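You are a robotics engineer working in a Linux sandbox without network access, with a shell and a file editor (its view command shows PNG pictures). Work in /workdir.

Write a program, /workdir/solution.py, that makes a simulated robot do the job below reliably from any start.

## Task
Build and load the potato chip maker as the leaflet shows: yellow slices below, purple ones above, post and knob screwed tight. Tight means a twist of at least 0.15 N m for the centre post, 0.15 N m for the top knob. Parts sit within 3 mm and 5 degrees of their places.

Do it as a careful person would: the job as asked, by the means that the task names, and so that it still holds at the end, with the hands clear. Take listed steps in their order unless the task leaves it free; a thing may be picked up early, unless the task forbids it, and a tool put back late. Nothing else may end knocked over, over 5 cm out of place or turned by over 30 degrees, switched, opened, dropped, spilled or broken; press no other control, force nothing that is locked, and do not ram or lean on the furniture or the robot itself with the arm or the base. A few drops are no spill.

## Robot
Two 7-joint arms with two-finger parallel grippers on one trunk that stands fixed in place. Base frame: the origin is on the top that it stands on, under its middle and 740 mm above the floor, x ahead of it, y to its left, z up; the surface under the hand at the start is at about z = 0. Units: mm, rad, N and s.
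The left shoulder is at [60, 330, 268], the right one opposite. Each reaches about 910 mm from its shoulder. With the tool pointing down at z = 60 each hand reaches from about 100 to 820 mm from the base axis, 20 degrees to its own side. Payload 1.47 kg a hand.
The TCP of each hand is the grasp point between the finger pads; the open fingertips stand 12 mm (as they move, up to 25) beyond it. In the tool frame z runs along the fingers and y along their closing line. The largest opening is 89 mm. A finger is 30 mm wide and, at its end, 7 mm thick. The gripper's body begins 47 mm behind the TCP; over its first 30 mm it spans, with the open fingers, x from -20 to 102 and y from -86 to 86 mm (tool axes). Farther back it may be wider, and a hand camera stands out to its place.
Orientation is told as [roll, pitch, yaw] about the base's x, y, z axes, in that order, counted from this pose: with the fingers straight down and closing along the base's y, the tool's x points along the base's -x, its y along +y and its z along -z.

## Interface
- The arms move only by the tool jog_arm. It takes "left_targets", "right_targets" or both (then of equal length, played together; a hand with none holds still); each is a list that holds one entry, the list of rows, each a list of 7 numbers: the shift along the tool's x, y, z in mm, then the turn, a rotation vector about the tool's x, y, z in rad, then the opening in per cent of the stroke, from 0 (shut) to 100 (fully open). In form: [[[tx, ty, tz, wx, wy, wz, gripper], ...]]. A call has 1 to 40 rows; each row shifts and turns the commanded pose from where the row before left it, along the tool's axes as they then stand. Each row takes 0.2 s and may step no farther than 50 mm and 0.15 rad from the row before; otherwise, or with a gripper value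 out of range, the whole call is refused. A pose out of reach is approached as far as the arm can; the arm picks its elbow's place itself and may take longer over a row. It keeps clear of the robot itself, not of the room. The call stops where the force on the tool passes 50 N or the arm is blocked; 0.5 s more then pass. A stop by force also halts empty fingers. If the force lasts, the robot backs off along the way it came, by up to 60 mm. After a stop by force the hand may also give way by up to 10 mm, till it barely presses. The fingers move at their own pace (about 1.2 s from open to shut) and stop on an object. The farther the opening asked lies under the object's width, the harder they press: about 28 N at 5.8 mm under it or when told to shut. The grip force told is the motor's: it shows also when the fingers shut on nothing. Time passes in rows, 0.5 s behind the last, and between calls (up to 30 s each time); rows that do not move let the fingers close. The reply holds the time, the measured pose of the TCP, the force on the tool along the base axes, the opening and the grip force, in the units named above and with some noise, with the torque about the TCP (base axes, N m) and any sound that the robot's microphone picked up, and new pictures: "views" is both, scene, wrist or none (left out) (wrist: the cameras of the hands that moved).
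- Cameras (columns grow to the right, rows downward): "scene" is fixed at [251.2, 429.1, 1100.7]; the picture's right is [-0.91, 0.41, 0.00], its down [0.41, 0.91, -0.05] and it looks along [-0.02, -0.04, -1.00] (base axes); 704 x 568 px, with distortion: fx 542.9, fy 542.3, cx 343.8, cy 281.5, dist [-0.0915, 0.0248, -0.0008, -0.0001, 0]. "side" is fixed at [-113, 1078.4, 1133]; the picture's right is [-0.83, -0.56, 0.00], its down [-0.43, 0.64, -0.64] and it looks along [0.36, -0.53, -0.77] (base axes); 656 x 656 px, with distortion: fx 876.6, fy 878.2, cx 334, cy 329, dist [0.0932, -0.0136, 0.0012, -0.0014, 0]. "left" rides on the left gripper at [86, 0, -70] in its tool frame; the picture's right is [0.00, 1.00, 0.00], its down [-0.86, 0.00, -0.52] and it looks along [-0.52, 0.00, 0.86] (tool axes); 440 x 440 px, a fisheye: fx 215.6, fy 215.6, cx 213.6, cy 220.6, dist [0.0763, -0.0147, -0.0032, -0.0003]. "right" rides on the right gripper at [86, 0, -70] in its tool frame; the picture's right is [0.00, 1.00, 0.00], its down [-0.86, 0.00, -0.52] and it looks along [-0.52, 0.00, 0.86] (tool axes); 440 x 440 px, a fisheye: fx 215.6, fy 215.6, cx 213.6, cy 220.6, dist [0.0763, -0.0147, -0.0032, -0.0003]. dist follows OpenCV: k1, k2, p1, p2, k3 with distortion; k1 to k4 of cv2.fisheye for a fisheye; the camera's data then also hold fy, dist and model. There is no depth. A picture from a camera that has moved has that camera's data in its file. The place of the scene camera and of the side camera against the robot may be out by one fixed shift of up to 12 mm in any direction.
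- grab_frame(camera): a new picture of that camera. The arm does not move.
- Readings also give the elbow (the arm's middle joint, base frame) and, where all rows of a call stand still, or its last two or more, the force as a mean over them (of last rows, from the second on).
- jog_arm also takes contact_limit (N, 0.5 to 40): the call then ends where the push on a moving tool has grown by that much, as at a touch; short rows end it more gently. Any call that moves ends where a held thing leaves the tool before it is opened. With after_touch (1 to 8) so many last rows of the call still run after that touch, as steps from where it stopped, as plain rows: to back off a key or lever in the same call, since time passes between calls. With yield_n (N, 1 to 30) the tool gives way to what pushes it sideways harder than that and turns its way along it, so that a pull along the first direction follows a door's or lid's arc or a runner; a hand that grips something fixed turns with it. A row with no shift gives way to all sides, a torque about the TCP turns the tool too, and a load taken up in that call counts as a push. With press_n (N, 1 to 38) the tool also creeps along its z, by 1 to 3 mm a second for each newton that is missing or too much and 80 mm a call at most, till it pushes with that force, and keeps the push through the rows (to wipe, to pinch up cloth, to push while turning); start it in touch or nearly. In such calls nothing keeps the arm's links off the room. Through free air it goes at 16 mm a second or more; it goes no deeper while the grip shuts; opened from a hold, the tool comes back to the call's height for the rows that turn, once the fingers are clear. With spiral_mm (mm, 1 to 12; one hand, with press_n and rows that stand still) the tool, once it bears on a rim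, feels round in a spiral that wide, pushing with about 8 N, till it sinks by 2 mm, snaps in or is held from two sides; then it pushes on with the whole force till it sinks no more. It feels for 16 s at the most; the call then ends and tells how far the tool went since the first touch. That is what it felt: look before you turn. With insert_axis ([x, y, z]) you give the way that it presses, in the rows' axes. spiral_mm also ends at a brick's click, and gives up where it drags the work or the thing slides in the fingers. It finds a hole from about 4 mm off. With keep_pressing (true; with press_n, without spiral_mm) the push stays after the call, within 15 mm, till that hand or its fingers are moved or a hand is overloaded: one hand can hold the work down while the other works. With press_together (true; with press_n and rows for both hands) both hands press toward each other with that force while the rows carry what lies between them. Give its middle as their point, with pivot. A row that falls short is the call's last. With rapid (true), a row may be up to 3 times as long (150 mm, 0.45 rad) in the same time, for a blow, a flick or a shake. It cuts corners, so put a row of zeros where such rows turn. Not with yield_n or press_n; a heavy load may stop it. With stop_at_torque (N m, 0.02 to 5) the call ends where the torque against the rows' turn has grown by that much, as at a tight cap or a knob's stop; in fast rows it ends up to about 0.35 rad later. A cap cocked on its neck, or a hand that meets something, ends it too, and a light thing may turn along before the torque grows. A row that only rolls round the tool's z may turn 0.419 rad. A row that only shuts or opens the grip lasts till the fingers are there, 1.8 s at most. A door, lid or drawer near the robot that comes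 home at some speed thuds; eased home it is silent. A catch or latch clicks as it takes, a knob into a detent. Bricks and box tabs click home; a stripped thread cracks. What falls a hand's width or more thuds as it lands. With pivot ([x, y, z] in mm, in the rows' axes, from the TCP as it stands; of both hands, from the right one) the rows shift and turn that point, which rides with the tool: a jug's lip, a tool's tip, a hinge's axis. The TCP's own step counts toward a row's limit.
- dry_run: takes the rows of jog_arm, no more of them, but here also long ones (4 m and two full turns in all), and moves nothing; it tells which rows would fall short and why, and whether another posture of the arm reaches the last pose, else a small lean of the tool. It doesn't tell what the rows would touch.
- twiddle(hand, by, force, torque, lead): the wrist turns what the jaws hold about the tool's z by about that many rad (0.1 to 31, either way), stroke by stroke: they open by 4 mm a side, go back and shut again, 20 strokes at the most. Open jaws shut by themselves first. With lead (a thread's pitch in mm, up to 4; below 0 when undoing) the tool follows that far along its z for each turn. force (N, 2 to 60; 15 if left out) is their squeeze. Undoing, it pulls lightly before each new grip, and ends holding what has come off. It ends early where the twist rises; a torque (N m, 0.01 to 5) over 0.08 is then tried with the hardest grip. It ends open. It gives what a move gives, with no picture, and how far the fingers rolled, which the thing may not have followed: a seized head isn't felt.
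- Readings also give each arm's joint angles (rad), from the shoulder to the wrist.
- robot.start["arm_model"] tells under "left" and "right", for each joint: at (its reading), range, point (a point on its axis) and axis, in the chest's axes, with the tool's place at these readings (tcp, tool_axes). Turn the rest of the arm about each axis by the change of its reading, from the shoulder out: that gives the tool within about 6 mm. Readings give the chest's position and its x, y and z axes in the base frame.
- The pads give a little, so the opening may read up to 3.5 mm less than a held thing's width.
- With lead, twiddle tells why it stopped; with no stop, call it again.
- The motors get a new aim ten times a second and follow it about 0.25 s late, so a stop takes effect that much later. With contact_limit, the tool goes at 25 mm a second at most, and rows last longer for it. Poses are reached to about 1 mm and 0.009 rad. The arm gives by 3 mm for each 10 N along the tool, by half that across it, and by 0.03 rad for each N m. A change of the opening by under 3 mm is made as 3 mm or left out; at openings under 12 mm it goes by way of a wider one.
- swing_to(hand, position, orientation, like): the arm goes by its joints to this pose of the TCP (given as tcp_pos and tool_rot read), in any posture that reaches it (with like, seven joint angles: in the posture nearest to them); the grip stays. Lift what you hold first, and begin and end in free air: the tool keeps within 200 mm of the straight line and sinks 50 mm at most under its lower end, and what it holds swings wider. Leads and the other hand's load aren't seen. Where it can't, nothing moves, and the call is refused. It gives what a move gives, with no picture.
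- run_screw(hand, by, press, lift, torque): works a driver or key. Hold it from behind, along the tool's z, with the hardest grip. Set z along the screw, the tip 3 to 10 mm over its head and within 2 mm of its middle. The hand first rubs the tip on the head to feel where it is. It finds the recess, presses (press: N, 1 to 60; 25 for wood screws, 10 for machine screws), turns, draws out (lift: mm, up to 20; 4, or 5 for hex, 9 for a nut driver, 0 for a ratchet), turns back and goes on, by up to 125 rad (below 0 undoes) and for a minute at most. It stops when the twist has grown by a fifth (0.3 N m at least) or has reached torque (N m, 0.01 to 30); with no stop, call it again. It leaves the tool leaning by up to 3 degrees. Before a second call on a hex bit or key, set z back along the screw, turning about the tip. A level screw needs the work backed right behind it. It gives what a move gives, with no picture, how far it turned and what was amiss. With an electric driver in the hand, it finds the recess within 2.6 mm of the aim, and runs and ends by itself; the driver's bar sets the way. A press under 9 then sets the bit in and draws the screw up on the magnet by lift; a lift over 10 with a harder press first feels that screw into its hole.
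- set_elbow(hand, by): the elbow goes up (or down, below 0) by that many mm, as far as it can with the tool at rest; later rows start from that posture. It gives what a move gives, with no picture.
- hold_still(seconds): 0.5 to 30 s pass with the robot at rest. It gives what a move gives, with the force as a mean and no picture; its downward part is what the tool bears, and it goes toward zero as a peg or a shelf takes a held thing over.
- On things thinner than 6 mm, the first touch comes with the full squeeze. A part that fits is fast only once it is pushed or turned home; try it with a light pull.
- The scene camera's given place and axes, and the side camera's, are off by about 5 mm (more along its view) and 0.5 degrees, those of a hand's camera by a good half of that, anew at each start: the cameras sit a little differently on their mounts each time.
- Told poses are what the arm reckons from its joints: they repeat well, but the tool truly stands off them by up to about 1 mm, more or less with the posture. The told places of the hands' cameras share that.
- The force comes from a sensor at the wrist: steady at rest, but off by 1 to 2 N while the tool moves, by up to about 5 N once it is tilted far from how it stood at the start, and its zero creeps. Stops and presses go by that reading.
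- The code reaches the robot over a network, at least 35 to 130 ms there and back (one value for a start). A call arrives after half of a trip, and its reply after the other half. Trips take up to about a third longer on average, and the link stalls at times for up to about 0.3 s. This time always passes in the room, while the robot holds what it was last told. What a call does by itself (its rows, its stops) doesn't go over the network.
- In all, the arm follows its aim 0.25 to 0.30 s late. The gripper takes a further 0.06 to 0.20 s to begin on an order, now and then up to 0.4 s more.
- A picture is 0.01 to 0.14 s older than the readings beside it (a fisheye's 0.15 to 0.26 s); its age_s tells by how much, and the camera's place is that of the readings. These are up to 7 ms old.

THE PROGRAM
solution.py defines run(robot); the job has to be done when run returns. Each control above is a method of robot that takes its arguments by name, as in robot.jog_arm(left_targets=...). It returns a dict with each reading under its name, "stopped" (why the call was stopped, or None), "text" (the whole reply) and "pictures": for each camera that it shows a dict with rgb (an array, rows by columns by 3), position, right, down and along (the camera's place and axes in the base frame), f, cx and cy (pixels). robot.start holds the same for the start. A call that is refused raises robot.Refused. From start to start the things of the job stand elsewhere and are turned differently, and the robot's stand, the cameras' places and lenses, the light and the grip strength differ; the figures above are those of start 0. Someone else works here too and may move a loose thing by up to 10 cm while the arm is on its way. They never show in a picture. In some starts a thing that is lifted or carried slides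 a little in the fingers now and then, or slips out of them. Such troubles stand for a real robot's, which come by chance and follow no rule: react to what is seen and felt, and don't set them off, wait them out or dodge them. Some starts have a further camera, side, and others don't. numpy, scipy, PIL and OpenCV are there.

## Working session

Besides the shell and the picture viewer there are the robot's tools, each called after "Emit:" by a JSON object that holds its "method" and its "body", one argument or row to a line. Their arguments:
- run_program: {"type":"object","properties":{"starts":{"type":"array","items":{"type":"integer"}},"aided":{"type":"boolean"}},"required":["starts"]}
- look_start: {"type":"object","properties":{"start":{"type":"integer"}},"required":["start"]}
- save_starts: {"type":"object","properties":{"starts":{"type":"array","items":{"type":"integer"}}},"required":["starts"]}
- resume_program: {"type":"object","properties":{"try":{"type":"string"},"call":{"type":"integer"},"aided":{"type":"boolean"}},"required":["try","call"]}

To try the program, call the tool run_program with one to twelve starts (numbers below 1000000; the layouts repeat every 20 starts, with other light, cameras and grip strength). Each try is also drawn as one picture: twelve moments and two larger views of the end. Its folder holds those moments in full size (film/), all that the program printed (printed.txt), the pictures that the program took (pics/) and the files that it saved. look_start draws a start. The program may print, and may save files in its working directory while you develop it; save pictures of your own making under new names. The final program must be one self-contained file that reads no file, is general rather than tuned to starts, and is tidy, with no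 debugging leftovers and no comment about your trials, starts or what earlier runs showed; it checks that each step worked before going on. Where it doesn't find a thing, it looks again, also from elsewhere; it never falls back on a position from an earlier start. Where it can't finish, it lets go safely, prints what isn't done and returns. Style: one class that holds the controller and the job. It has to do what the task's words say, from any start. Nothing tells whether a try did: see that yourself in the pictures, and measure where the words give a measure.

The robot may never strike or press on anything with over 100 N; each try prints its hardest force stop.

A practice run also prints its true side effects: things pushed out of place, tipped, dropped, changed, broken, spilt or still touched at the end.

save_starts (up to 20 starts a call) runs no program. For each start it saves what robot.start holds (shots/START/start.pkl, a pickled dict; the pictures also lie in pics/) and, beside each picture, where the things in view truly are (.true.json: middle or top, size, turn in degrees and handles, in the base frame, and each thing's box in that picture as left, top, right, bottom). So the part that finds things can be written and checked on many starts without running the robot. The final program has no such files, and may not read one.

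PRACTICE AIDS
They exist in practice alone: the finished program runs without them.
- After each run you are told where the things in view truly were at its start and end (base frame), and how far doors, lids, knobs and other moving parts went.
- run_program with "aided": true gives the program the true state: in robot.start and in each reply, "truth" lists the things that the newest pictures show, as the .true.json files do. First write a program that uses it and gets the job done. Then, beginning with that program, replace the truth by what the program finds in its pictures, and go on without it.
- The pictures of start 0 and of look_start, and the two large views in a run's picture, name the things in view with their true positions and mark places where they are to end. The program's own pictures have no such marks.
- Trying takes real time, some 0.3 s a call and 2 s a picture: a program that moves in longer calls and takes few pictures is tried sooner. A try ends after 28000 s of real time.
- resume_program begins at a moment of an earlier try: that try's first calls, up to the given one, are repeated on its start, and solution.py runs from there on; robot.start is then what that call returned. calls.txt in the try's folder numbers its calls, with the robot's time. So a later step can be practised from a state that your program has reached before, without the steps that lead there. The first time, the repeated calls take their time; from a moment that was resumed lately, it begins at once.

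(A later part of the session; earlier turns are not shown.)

Emit:
{"method": "run_program", "body": {
  "starts": [969,956,966,965],
  "aided": true
}}

```text
start 969: the program ran to its end; ended at 833 s after 518 calls; force stops 0; side effects: none; picture: runs/123_start969/film.png
truly, at the start (base frame, mm): drip dish middle [357.0, 194.0, 21.0], turned -19.0 degrees; slotted ring middle [270.0, -244.0, 13.0], turned -100.0 degrees; yellow potato slice middle [225.0, 488.0, 28.0], turned -101.0 degrees; yellow potato slice middle [269.0, 480.0, 28.0], turned -101.0 degrees; yellow potato slice middle [312.0, 471.0, 28.0], turned -101.0 degrees; yellow potato slice middle [355.0, 463.0, 28.0], turned -101.0 degrees; yellow potato slice middle [398.0, 455.0, 28.0], turned -101.0 degrees; yellow potato slice middle [442.0, 447.0, 28.0], turned -101.0 degrees; slotted ring middle [434.0, -182.0, 13.0], turned -100.0 degrees; purple potato slice middle [240.0, 566.0, 28.0], turned -101.0 degrees; purple potato slice middle [284.0, 558.0, 28.0], turned -101.0 degrees; purple potato slice middle [327.0, 550.0, 28.0], turned -101.0 degrees; purple potato slice middle [370.0, 542.0, 28.0], turned -101.0 degrees; purple potato slice middle [413.0, 534.0, 28.0], turned -101.0 degrees; purple potato slice middle [457.0, 525.0, 28.0], turned -101.0 degrees; centre post middle [425.0, -313.0, 49.0], turned 80.0 degrees
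truly, at the end (base frame, mm): drip dish middle [357.0, 195.0, 21.0], turned -19.0 degrees; slotted ring middle [357.0, 196.0, 95.0], turned -54.0 degrees; yellow potato slice middle [388.0, 154.0, 35.0], turned 127.0 degrees; yellow potato slice middle [408.0, 202.0, 35.0], turned -173.0 degrees; yellow potato slice middle [378.0, 241.0, 35.0], turned -113.0 degrees; yellow potato slice middle [328.0, 235.0, 35.0], turned 127.0 degrees; slotted ring middle [358.0, 195.0, 19.0], turned -53.0 degrees; purple potato slice middle [240.0, 566.0, 28.0], turned -101.0 degrees; purple potato slice middle [284.0, 558.0, 28.0], turned -101.0 degrees; purple potato slice middle [327.0, 550.0, 28.0], turned -101.0 degrees; purple potato slice middle [370.0, 542.0, 28.0], turned -101.0 degrees; purple potato slice middle [413.0, 534.0, 28.0], turned -101.0 degrees; purple potato slice middle [456.0, 525.0, 28.0], turned -101.0 degrees; top knob middle [357.0, 195.0, 118.0], turned 95.0 degrees
The post is tight at 0.31 N m.
post yellow [8, 8, 8, 8, 8, 8] [('dish', 357, 194, 21, -19), ('ring', 358, 193, 19, -53), ('post', 357, 194, 73, 134)]
The knob is tight at 0.29 N m.
knob yellow [8, 8, 8, 8, 8, 8] [('dish', 357, 195, 21, -19), ('ring', 357, 196, 95, -53), ('ring', 358, 195, 19, -53), ('post', 357, 195, 72, 130), ('knob', 357, 195, 118, 98)]
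skew 0.0
reset yellow [8, 8, 8] [('dish', 357, 195, 21, -19), ('ring', 357, 196, 95, 11), ('ring', 358, 195, 19, -53), ('knob', 357, 195, 118, 163)]
Setback: the knob has taken the upper ring along.
The knob is tight at 0.33 N m.
knob yellow [8, 8, 8] [('dish', 357, 195, 21, -19), ('ring', 357, 196, 95, -54), ('ring', 358, 195, 19, -53), ('knob', 357, 195, 118, 95)]

start 956: the program ran to its end; ended at 696 s after 435 calls; force stops 0; side effects: none; picture: runs/123_start956/film.png
truly, at the start (base frame, mm): drip dish middle [286.0, 307.0, 21.0], turned -11.0 degrees; slotted ring middle [167.0, -130.0, 13.0], turned -88.0 degrees; yellow potato slice middle [179.0, 522.0, 28.0], turned -81.0 degrees; yellow potato slice middle [222.0, 529.0, 28.0], turned -81.0 degrees; yellow potato slice middle [266.0, 536.0, 28.0], turned -81.0 degrees; yellow potato slice middle [309.0, 543.0, 28.0], turned -81.0 degrees; yellow potato slice middle [353.0, 550.0, 28.0], turned -81.0 degrees; yellow potato slice middle [396.0, 557.0, 28.0], turned -81.0 degrees; slotted ring middle [315.0, -36.0, 13.0], turned -88.0 degrees; purple potato slice middle [166.0, 601.0, 28.0], turned -81.0 degrees; purple potato slice middle [210.0, 608.0, 28.0], turned -81.0 degrees; purple potato slice middle [253.0, 615.0, 28.0], turned -81.0 degrees; purple potato slice middle [297.0, 622.0, 28.0], turned -81.0 degrees; purple potato slice middle [340.0, 629.0, 28.0], turned -81.0 degrees; purple potato slice middle [383.0, 636.0, 28.0], turned -81.0 degrees; centre post middle [334.0, -165.0, 49.0], turned 92.0 degrees
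truly, at the end (base frame, mm): drip dish middle [286.0, 307.0, 21.0], turned -11.0 degrees; slotted ring middle [287.0, 307.0, 19.0], turned -95.0 degrees; yellow potato slice middle [332.0, 329.0, 35.0], turned -156.0 degrees; yellow potato slice middle [328.0, 278.0, 35.0], turned 144.0 degrees; yellow potato slice middle [291.0, 358.0, 35.0], turned -96.0 degrees; yellow potato slice middle [245.0, 337.0, 35.0], turned 144.0 degrees; yellow potato slice middle [239.0, 286.0, 35.0], turned -156.0 degrees; slotted ring middle [286.0, 307.0, 95.0], turned -35.0 degrees; purple potato slice middle [166.0, 601.0, 28.0], turned -81.0 degrees; purple potato slice middle [209.0, 608.0, 28.0], turned -81.0 degrees; purple potato slice middle [253.0, 615.0, 28.0], turned -81.0 degrees; purple potato slice middle [296.0, 622.0, 28.0], turned -81.0 degrees; purple potato slice middle [340.0, 629.0, 28.0], turned -81.0 degrees; purple potato slice middle [383.0, 636.0, 28.0], turned -81.0 degrees; top knob middle [286.0, 307.0, 118.0], turned 99.0 degrees
The post is tight at 0.40 N m.
post yellow [8, 8, 8, 8, 8, 9] [('dish', 285, 307, 21, -11), ('ring', 286, 307, 19, -96), ('post', 285, 307, 73, 145)]
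Setback: the knob was moved.
The knob is tight at 0.28 N m.
knob yellow [8, 8, 8, 8, 8, 8] [('dish', 286, 307, 21, -11), ('ring', 287, 307, 19, -95), ('ring', 286, 307, 95, -35), ('post', 286, 307, 72, 142), ('knob', 286, 307, 118, 99)]

start 966: the program ran to its end; ended at 894 s after 546 calls; force stops 0; side effects: none; picture: runs/123_start966/film.png
truly, at the start (base frame, mm): drip dish middle [289.0, -122.0, 21.0], turned 165.0 degrees; slotted ring middle [158.0, -586.0, 13.0], turned -104.0 degrees; yellow potato slice middle [190.0, 77.0, 28.0], turned -92.0 degrees; yellow potato slice middle [234.0, 75.0, 28.0], turned -92.0 degrees; yellow potato slice middle [278.0, 74.0, 28.0], turned -92.0 degrees; yellow potato slice middle [322.0, 73.0, 28.0], turned -92.0 degrees; yellow potato slice middle [366.0, 72.0, 28.0], turned -92.0 degrees; yellow potato slice middle [410.0, 71.0, 28.0], turned -92.0 degrees; slotted ring middle [325.0, -535.0, 13.0], turned -104.0 degrees; purple potato slice middle [192.0, 157.0, 28.0], turned -92.0 degrees; purple potato slice middle [236.0, 155.0, 28.0], turned -92.0 degrees; purple potato slice middle [280.0, 154.0, 28.0], turned -92.0 degrees; purple potato slice middle [324.0, 153.0, 28.0], turned -92.0 degrees; purple potato slice middle [368.0, 152.0, 28.0], turned -92.0 degrees; purple potato slice middle [412.0, 151.0, 28.0], turned -92.0 degrees; centre post middle [308.0, -665.0, 49.0], turned 76.0 degrees
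truly, at the end (base frame, mm): drip dish middle [288.0, -122.0, 21.0], turned 165.0 degrees; slotted ring middle [289.0, -121.0, 19.0], turned 28.0 degrees; yellow potato slice middle [332.0, -99.0, 35.0], turned 27.0 degrees; yellow potato slice middle [246.0, -93.0, 35.0], turned -32.0 degrees; yellow potato slice middle [291.0, -70.0, 35.0], turned -92.0 degrees; slotted ring middle [289.0, -123.0, 95.0], turned -34.0 degrees; purple potato slice middle [192.0, 157.0, 28.0], turned -92.0 degrees; purple potato slice middle [236.0, 155.0, 28.0], turned -92.0 degrees; purple potato slice middle [280.0, 154.0, 28.0], turned -92.0 degrees; purple potato slice middle [324.0, 153.0, 28.0], turned -92.0 degrees; purple potato slice middle [368.0, 152.0, 28.0], turned -92.0 degrees; purple potato slice middle [412.0, 151.0, 28.0], turned -92.0 degrees; top knob middle [288.0, -122.0, 118.0], turned 148.0 degrees
The post is tight at 0.37 N m.
post yellow [8, 7, 8, 8, 8, 8] [('dish', 288, -122, 21, 165), ('ring', 289, -121, 19, 28), ('post', 288, -122, 73, 159)]
The knob is tight at 0.38 N m.
knob yellow [7, 8, 8, 8, 8] [('dish', 288, -122, 21, 165), ('ring', 289, -121, 19, 28), ('ring', 288, -123, 95, -33), ('post', 288, -122, 72, 155), ('knob', 288, -122, 118, 151)]
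skew -0.8
reset yellow [8, 8, 8] [('dish', 288, -122, 21, 165), ('ring', 289, -121, 19, 28), ('ring', 289, -122, 95, 33), ('knob', 288, -122, 118, -142)]
Setback: the knob has taken the upper ring along.
The knob is tight at 0.37 N m.
knob yellow [8, 8, 8] [('dish', 288, -122, 21, 165), ('ring', 289, -121, 19, 28), ('ring', 289, -123, 95, -34), ('knob', 288, -122, 118, 148)]

start 965: the program ran to its end; ended at 820 s after 515 calls; force stops 0; side effects: none; picture: runs/123_start965/film.png
truly, at the start (base frame, mm): drip dish middle [281.0, 147.0, 21.0], turned 54.0 degrees; slotted ring middle [234.0, -209.0, 13.0], turned -93.0 degrees; yellow potato slice middle [173.0, 512.0, 28.0], turned -98.0 degrees; yellow potato slice middle [217.0, 506.0, 28.0], turned -98.0 degrees; yellow potato slice middle [260.0, 500.0, 28.0], turned -98.0 degrees; yellow potato slice middle [304.0, 494.0, 28.0], turned -98.0 degrees; yellow potato slice middle [348.0, 488.0, 28.0], turned -98.0 degrees; yellow potato slice middle [391.0, 482.0, 28.0], turned -98.0 degrees; slotted ring middle [390.0, -128.0, 13.0], turned -93.0 degrees; purple potato slice middle [184.0, 591.0, 28.0], turned -98.0 degrees; purple potato slice middle [228.0, 585.0, 28.0], turned -98.0 degrees; purple potato slice middle [271.0, 579.0, 28.0], turned -98.0 degrees; purple potato slice middle [315.0, 573.0, 28.0], turned -98.0 degrees; purple potato slice middle [358.0, 567.0, 28.0], turned -98.0 degrees; purple potato slice middle [402.0, 561.0, 28.0], turned -98.0 degrees; centre post middle [397.0, -259.0, 49.0], turned 87.0 degrees
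truly, at the end (base frame, mm): drip dish middle [281.0, 148.0, 21.0], turned 54.0 degrees; slotted ring middle [282.0, 148.0, 95.0], turned -67.0 degrees; yellow potato slice middle [331.0, 140.0, 35.0], turned 172.0 degrees; yellow potato slice middle [250.0, 107.0, 35.0], turned 51.0 degrees; yellow potato slice middle [313.0, 187.0, 35.0], turned -129.0 degrees; yellow potato slice middle [233.0, 154.0, 35.0], turned 171.0 degrees; yellow potato slice middle [263.0, 192.0, 35.0], turned 112.0 degrees; slotted ring middle [281.0, 147.0, 19.0], turned -69.0 degrees; purple potato slice middle [184.0, 591.0, 28.0], turned -98.0 degrees; purple potato slice middle [228.0, 585.0, 28.0], turned -98.0 degrees; purple potato slice middle [271.0, 579.0, 28.0], turned -98.0 degrees; purple potato slice middle [315.0, 573.0, 28.0], turned -98.0 degrees; purple potato slice middle [358.0, 567.0, 28.0], turned -98.0 degrees; purple potato slice middle [402.0, 561.0, 28.0], turned -98.0 degrees; centre post middle [281.0, 148.0, 72.0], turned 137.0 degrees; top knob middle [281.0, 148.0, 118.0], turned 73.0 degrees
The post is tight at 0.35 N m.
post yellow [8, 8, 7, 8, 8, 8] [('dish', 281, 147, 21, 54), ('ring', 281, 147, 19, -69), ('post', 281, 147, 73, 140)]
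The knob is tight at 0.29 N m.
knob yellow [8, 8, 8, 8, 8] [('dish', 281, 148, 21, 54), ('ring', 282, 148, 95, -67), ('ring', 281, 147, 19, -69), ('post', 281, 148, 72, 138), ('knob', 281, 148, 118, 75)]
skew 1.8
reset yellow [8, 8, 8, 8, 8] [('dish', 281, 148, 21, 54), ('ring', 280, 148, 96, 56), ('ring', 281, 147, 19, -69), ('post', 281, 148, 73, -100), ('knob', 281, 148, 119, -162)]
Setback: the knob has taken the upper ring along.
The knob is tight at 0.31 N m.
knob yellow [8, 8, 8, 8, 8] [('dish', 281, 148, 21, 54), ('ring', 282, 148, 95, -67), ('ring', 281, 147, 19, -69), ('post', 281, 148, 72, 137), ('knob', 281, 148, 118, 73)]
```

```bash
cd /workdir; cp dev/p3_job.py dev/p3_lineup2.bak; cp dev/p3_v12.bak dev/p3_job.py; python3 - <<'EOF'
L=[l.split() for l in open('/workdir/runs/122_start969/calls.txt')]
t=[float(l[1]) for l in L]
print([(int(L[i][0]),round(t[i]-t[i-1],1)) for i in range(1,len(L)) if t[i]-t[i-1]>4.6 and L[i][3]=='jog_arm'])
print([f"{L[i][0]}:{t[i]-t[i-1]:.1f}{L[i][3][0]}" for i in range(405,450)])
EOF
ls runs/122_start969/pics | grep png | tr '\n' ' ' | cut -c1-1400
cat > solution.py <<'EOF'
def run(robot):
    seen = {}
    for camera in ("scene", "side", "right", "left"):
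        try: T = robot.grab_frame(camera=camera)["truth"]
        except robot.Refused: continue
        for t in T:
            if t["name"][-4:] in ("dish", "ring", "post", "knob"): seen[t["name"][-4:], t["centre"][2]] = t["yaw"]
    print(seen)
EOF
```

```text
[(196, 4.7), (203, 5.4), (208, 5.4), (216, 5.4), (224, 5.4), (229, 5.4), (237, 8.6), (243, 6.3), (348, 5.4), (354, 5.6), (362, 5.4), (368, 5.4), (375, 5.4), (380, 5.4), (388, 5.4), (396, 5.4), (404, 5.5), (412, 5.4), (418, 5.4), (426, 8.6), (434, 6.4)]
['406:2.5j', '407:0.8j', '408:0.8j', '409:0.8j', '410:0.8j', '411:1.7j', '412:5.4j', '413:1.8j', '414:2.4j', '415:0.8j', '416:0.9j', '417:1.6j', '418:5.4j', '419:1.8j', '420:2.4j', '421:0.8j', '422:0.9j', '423:0.8j', '424:0.8j', '425:1.6j', '426:8.6j', '427:1.9j', '428:2.4j', '429:0.8j', '430:0.8j', '431:0.8j', '432:0.8j', '433:1.7j', '434:6.4j', '435:1.4j', '436:2.4j', '437:0.9j', '438:0.8j', '439:0.8j', '440:0.8j', '441:1.6j', '442:1.4j', '443:0.9j', '444:0.8j', '445:0.8j', '446:0.8j', '447:0.8j', '448:1.9j', '449:1.4j', '450:0.8j']
000_left.png 000_right.png 000_scene.png 000_side.png 001_left.png 002_right.png 009_left.png 013_left.png 023_left.png 030_left.png 045_left.png 046_left.png 050_left.png 053_left.png 056_left.png 070_left.png 080_left.png 090_left.png 099_left.png 112_left.png 123_left.png 136_left.png 145_left.png 158_left.png 167_left.png 176_left.png 186_left.png 195_right.png 198_right.png 203_right.png 214_right.png 220_right.png 230_right.png 233_right.png 236_right.png 297_right.png 301_right.png 304_right.png 306_right.png 315_left.png 327_left.png 333_left.png 345_left.png 348_left.png 352_left.png 364_left.png 370_left.png 385_right.png 388_right.png 390_right.png 502_right.png 505_right.png 513_left.png 516_left.png 526_left.png 534_left.png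 546_left.png 557_left.png 565_left.png 577_left.png 585_left.png 596_left.png 606_left.png 614_left.png 625_left.png 632_left.png 
```

```bash
cd /workdir && cp dev/final_v9.py solution.py && wc -l solution.py && python3 -c "import ast;ast.parse(open('solution.py').read())" && sed -n 1,200p solution.py
```

```text
1708 solution.py
"""Builds and loads the potato chip maker in the order of its leaflet.

Ring onto the dish's stud, six yellow slices, centre post, second ring, knob, six
purple slices. Things are located by fitting their outlines to the hand cameras'
pictures, and each camera is calibrated on the fingers that it sees. A pose is a
pair (position, rotation matrix) in the base frame. Units: mm, rad, N and N m.
"""
import itertools
from collections import Counter, namedtuple
from contextlib import suppress
from functools import partial
from types import SimpleNamespace

import cv2
import numpy as np
from scipy.spatial.transform import Rotation

# The parts. Heights count from a part's foot; a slice's pose is that of its middle.
DISH_R, DISH_RIM, DISH_FLOOR = 95.0, 19.7, 10.0
STUD_R, STUD_H = 4.0, 31.0
RING_R, PLATE_H, HUB_R, HUB_H, BORE_R = 76.0, 3.0, 15.0, 18.0, 4.5
SLOT_AT, SLOT_H, DRAIN_AT, DRAIN_R = 50.0, 16.0, 55.0, 3.8
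POST_R, POST_H, KNOB_R, KNOB_H = 13.3, 58.0, 13.8, 27.0
SLICE_R, SLICE_T = 22.0, 3.0
RACK_HALF, RACK_H, RACK_SLICE_Z = (78.7, 133.0), 18.5, 28.0
COLOURS = ("yellow", "purple")
SIXTH = np.pi / 3

# The robot.
HANDS = ("left", "right")
OTHER = {"left": "right", "right": "left"}
SHOULDER = {"left": np.array([60.0, 330.0, 268.0]), "right": np.array([60.0, -330.0, 268.0])}
STROKE, FINGER_HALF = 88.8, 15.0
PADS = np.array([0.0, 0.0, 15.0])
CAMERA = np.array([100.0, 0.0, -70.0])
PALM = [(x, y, -60) for x in (-20, 40, 102) for y in (-86, 0, 86)]
UP = np.array([0.0, 0.0, 1.0])
DOWN = np.diag([-1.0, 1.0, -1.0])
ROLL = np.eye(6)[5]


def name_of(kind):
    return kind + " slice" * (kind in COLOURS)


# ---------------------------------------------------------------- geometry

def wrap(angle, period=2 * np.pi):
    return (angle + period / 2) % period - period / 2


def heading(angle):
    return np.stack([np.cos(angle), np.sin(angle), np.zeros_like(angle)], -1)


def bearing(vector):
    return float(np.arctan2(vector[1], vector[0]))


def flat(vector):
    """The level length of a vector."""
    return float(np.hypot(vector[0], vector[1]))


def unit(vector):
    return vector / np.linalg.norm(vector, axis=-1, keepdims=True)


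def at_height(point, z):
    return np.array([point[0], point[1], z], float)


def turned(rotvec):
    return Rotation.from_rotvec(rotvec).as_matrix()


def turn_between(first, second):
    """The rotation vector, in the first one's axes, that leads to the second."""
    return Rotation.from_matrix(first.T @ second).as_rotvec()


def slant(axis):
    """The angle between a direction and the vertical."""
    return float(np.arctan2(flat(axis), axis[2]))


def compose(first, second):
    return first[0] + first[1] @ second[0], first[1] @ second[1]


def invert(pose):
    return -pose[1].T @ pose[0], pose[1].T


def apply(pose, points):
    return pose[0] + np.asarray(points, float) @ pose[1].T


def raised(pose, by):
    return pose[0] + by * UP, pose[1]


def backed(pose, by):
    """A tool pose drawn back along its fingers."""
    return pose[0] - by * pose[1][:, 2], pose[1]


def upright(point, yaw=0.0):
    return np.asarray(point, float), turned(yaw * UP)


def spun(pose, by):
    """A pose turned about its own z."""
    return pose[0], pose[1] @ turned(by * UP)


def tool_axes(yaw, lean=0.0):
    """Fingers down with the camera looking along yaw; lean raises the camera's side."""
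    return Rotation.from_euler("ZY", [yaw, lean]).as_matrix() @ DOWN


def closing_along(across, lean=0.0):
    """Fingers as nearly down as goes when they close along a direction, then leant."""
    ahead = unit(np.cross(UP, across))
    return np.array([ahead, across, np.cross(ahead, across)]).T @ turned([0, lean, 0])


def righted(tool):
    """A tool pose with its fingers turned down to 45 degrees, if they are nearly level."""
    back = -tool[1][:, 2]
    if slant(back) < 1.1:
        return tool
    return tool[0], turned((slant(back) - np.pi / 4) * unit(np.cross(back, UP))) @ tool[1]


def tip_length(width):
    """How far the fingertips stand beyond the TCP at this opening."""
    return float(np.sqrt(54.7 ** 2 - (35 - (STROKE - width) / 2) ** 2) - 29.4)


def joint_angles(model, chest, poses):
    """An arm's elbow-up joint angles for tool poses; NaN for those out of its reach."""
    at, axes, points = (np.array(model[key], float) for key in ("at", "axis", "point"))
    targets, rotations = (np.array(column) for column in zip(*poses))
    out = targets - chest - points[0]
    azimuth = np.arctan2(out[:, 1], out[:, 0])
    roll = wrap(np.arctan2(rotations[:, 1, 0], rotations[:, 0, 0]) - azimuth)
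    angles = np.tile([0, 0, 0, 2.2, 0, 0.9, 0], (len(poses), 1))
    angles[:, 0], angles[:, 6] = azimuth * axes[0, 2], -roll * axes[0, 2]
    for _ in range(40):
        frame, origin, lines = np.tile(np.eye(3), (len(poses), 1, 1)), np.tile(chest, (len(poses), 1)), []
        for joint in range(7):
            axis, point = frame @ axes[joint], frame @ points[joint] + origin
            frame = turned(axis * (angles[:, [joint]] - at[joint])) @ frame
            origin = point - frame @ points[joint]
            lines.append((axis * (joint != 2), point))
        tcp = frame @ np.array(model["tcp"]) + origin
        turns = Rotation.from_matrix(rotations @ np.array(model["tool_axes"]) @ frame.swapaxes(1, 2)).as_rotvec()
        miss = np.hstack([(targets - tcp) / 200, turns])
        slopes = np.stack([np.hstack([np.cross(axis, tcp - point) / 200, axis]) for axis, point in lines], 1)
        steps = np.linalg.solve(slopes @ slopes.swapaxes(1, 2) + 0.003 * np.eye(7), slopes @ miss[..., None])[..., 0]
        angles += steps / np.maximum(1, np.abs(steps).max(1, keepdims=True) / 0.25)
    return np.where(np.abs(miss).max(1, keepdims=True) < 0.005, angles, np.nan)


# ---------------------------------------------------------------- cameras

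def told_pose(picture):
    axes = np.array([picture["right"], picture["down"], picture["along"]], float).T
    return np.array(picture["position"], float), Rotation.from_matrix(axes).as_matrix()


def make_view(picture, pose):
    """A picture with its camera's pose and, per pixel, how much of each tint it has."""
    rgb = cv2.GaussianBlur(np.asarray(picture["rgb"], np.float32), (0, 0), 0.7)
    r, g, b = np.moveaxis(rgb, 2, 0)
    total = r + g + b + 30
    tints = {"blue": np.minimum((b - r) / total, 0.08),
             "teal": (g - r - np.maximum(b - g, 0)) / total,
             "purple": (np.minimum(r, b) - g) / total,
             "yellow": (np.minimum(r, g) - b) / total,
             "dark": -0.2 * np.log(total)}
    green = (2 * g - r - b) / total  # wood is yellowish too, but less green than a slice
    tints["lemon"] = np.minimum(tints["yellow"], 1.4 * (green - np.median(green[total > total.mean()])))
    view = SimpleNamespace(
        rgb=rgb, tints=tints, pose=pose, fisheye=picture.get("model") == "fisheye",
        focal=np.array([picture["f"], picture.get("fy", picture["f"])], float),
        centre=np.array([picture["cx"], picture["cy"]], float),
        dist=np.append(picture.get("dist", []), np.zeros(5))[:5],
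        free=np.zeros(total.shape, np.uint8))
    view.free[3:-3, 3:-3] = 1
    if view.fisheye:
        rows, columns = np.indices(total.shape)
        view.free[np.hypot(columns - view.centre[0], rows - view.centre[1]) > 1.14 * view.focal[0]] = 0
    return view


def project(view, points):
    local = (np.asarray(points, float) - view.pose[0]) @ view.pose[1]
    k = view.dist
```

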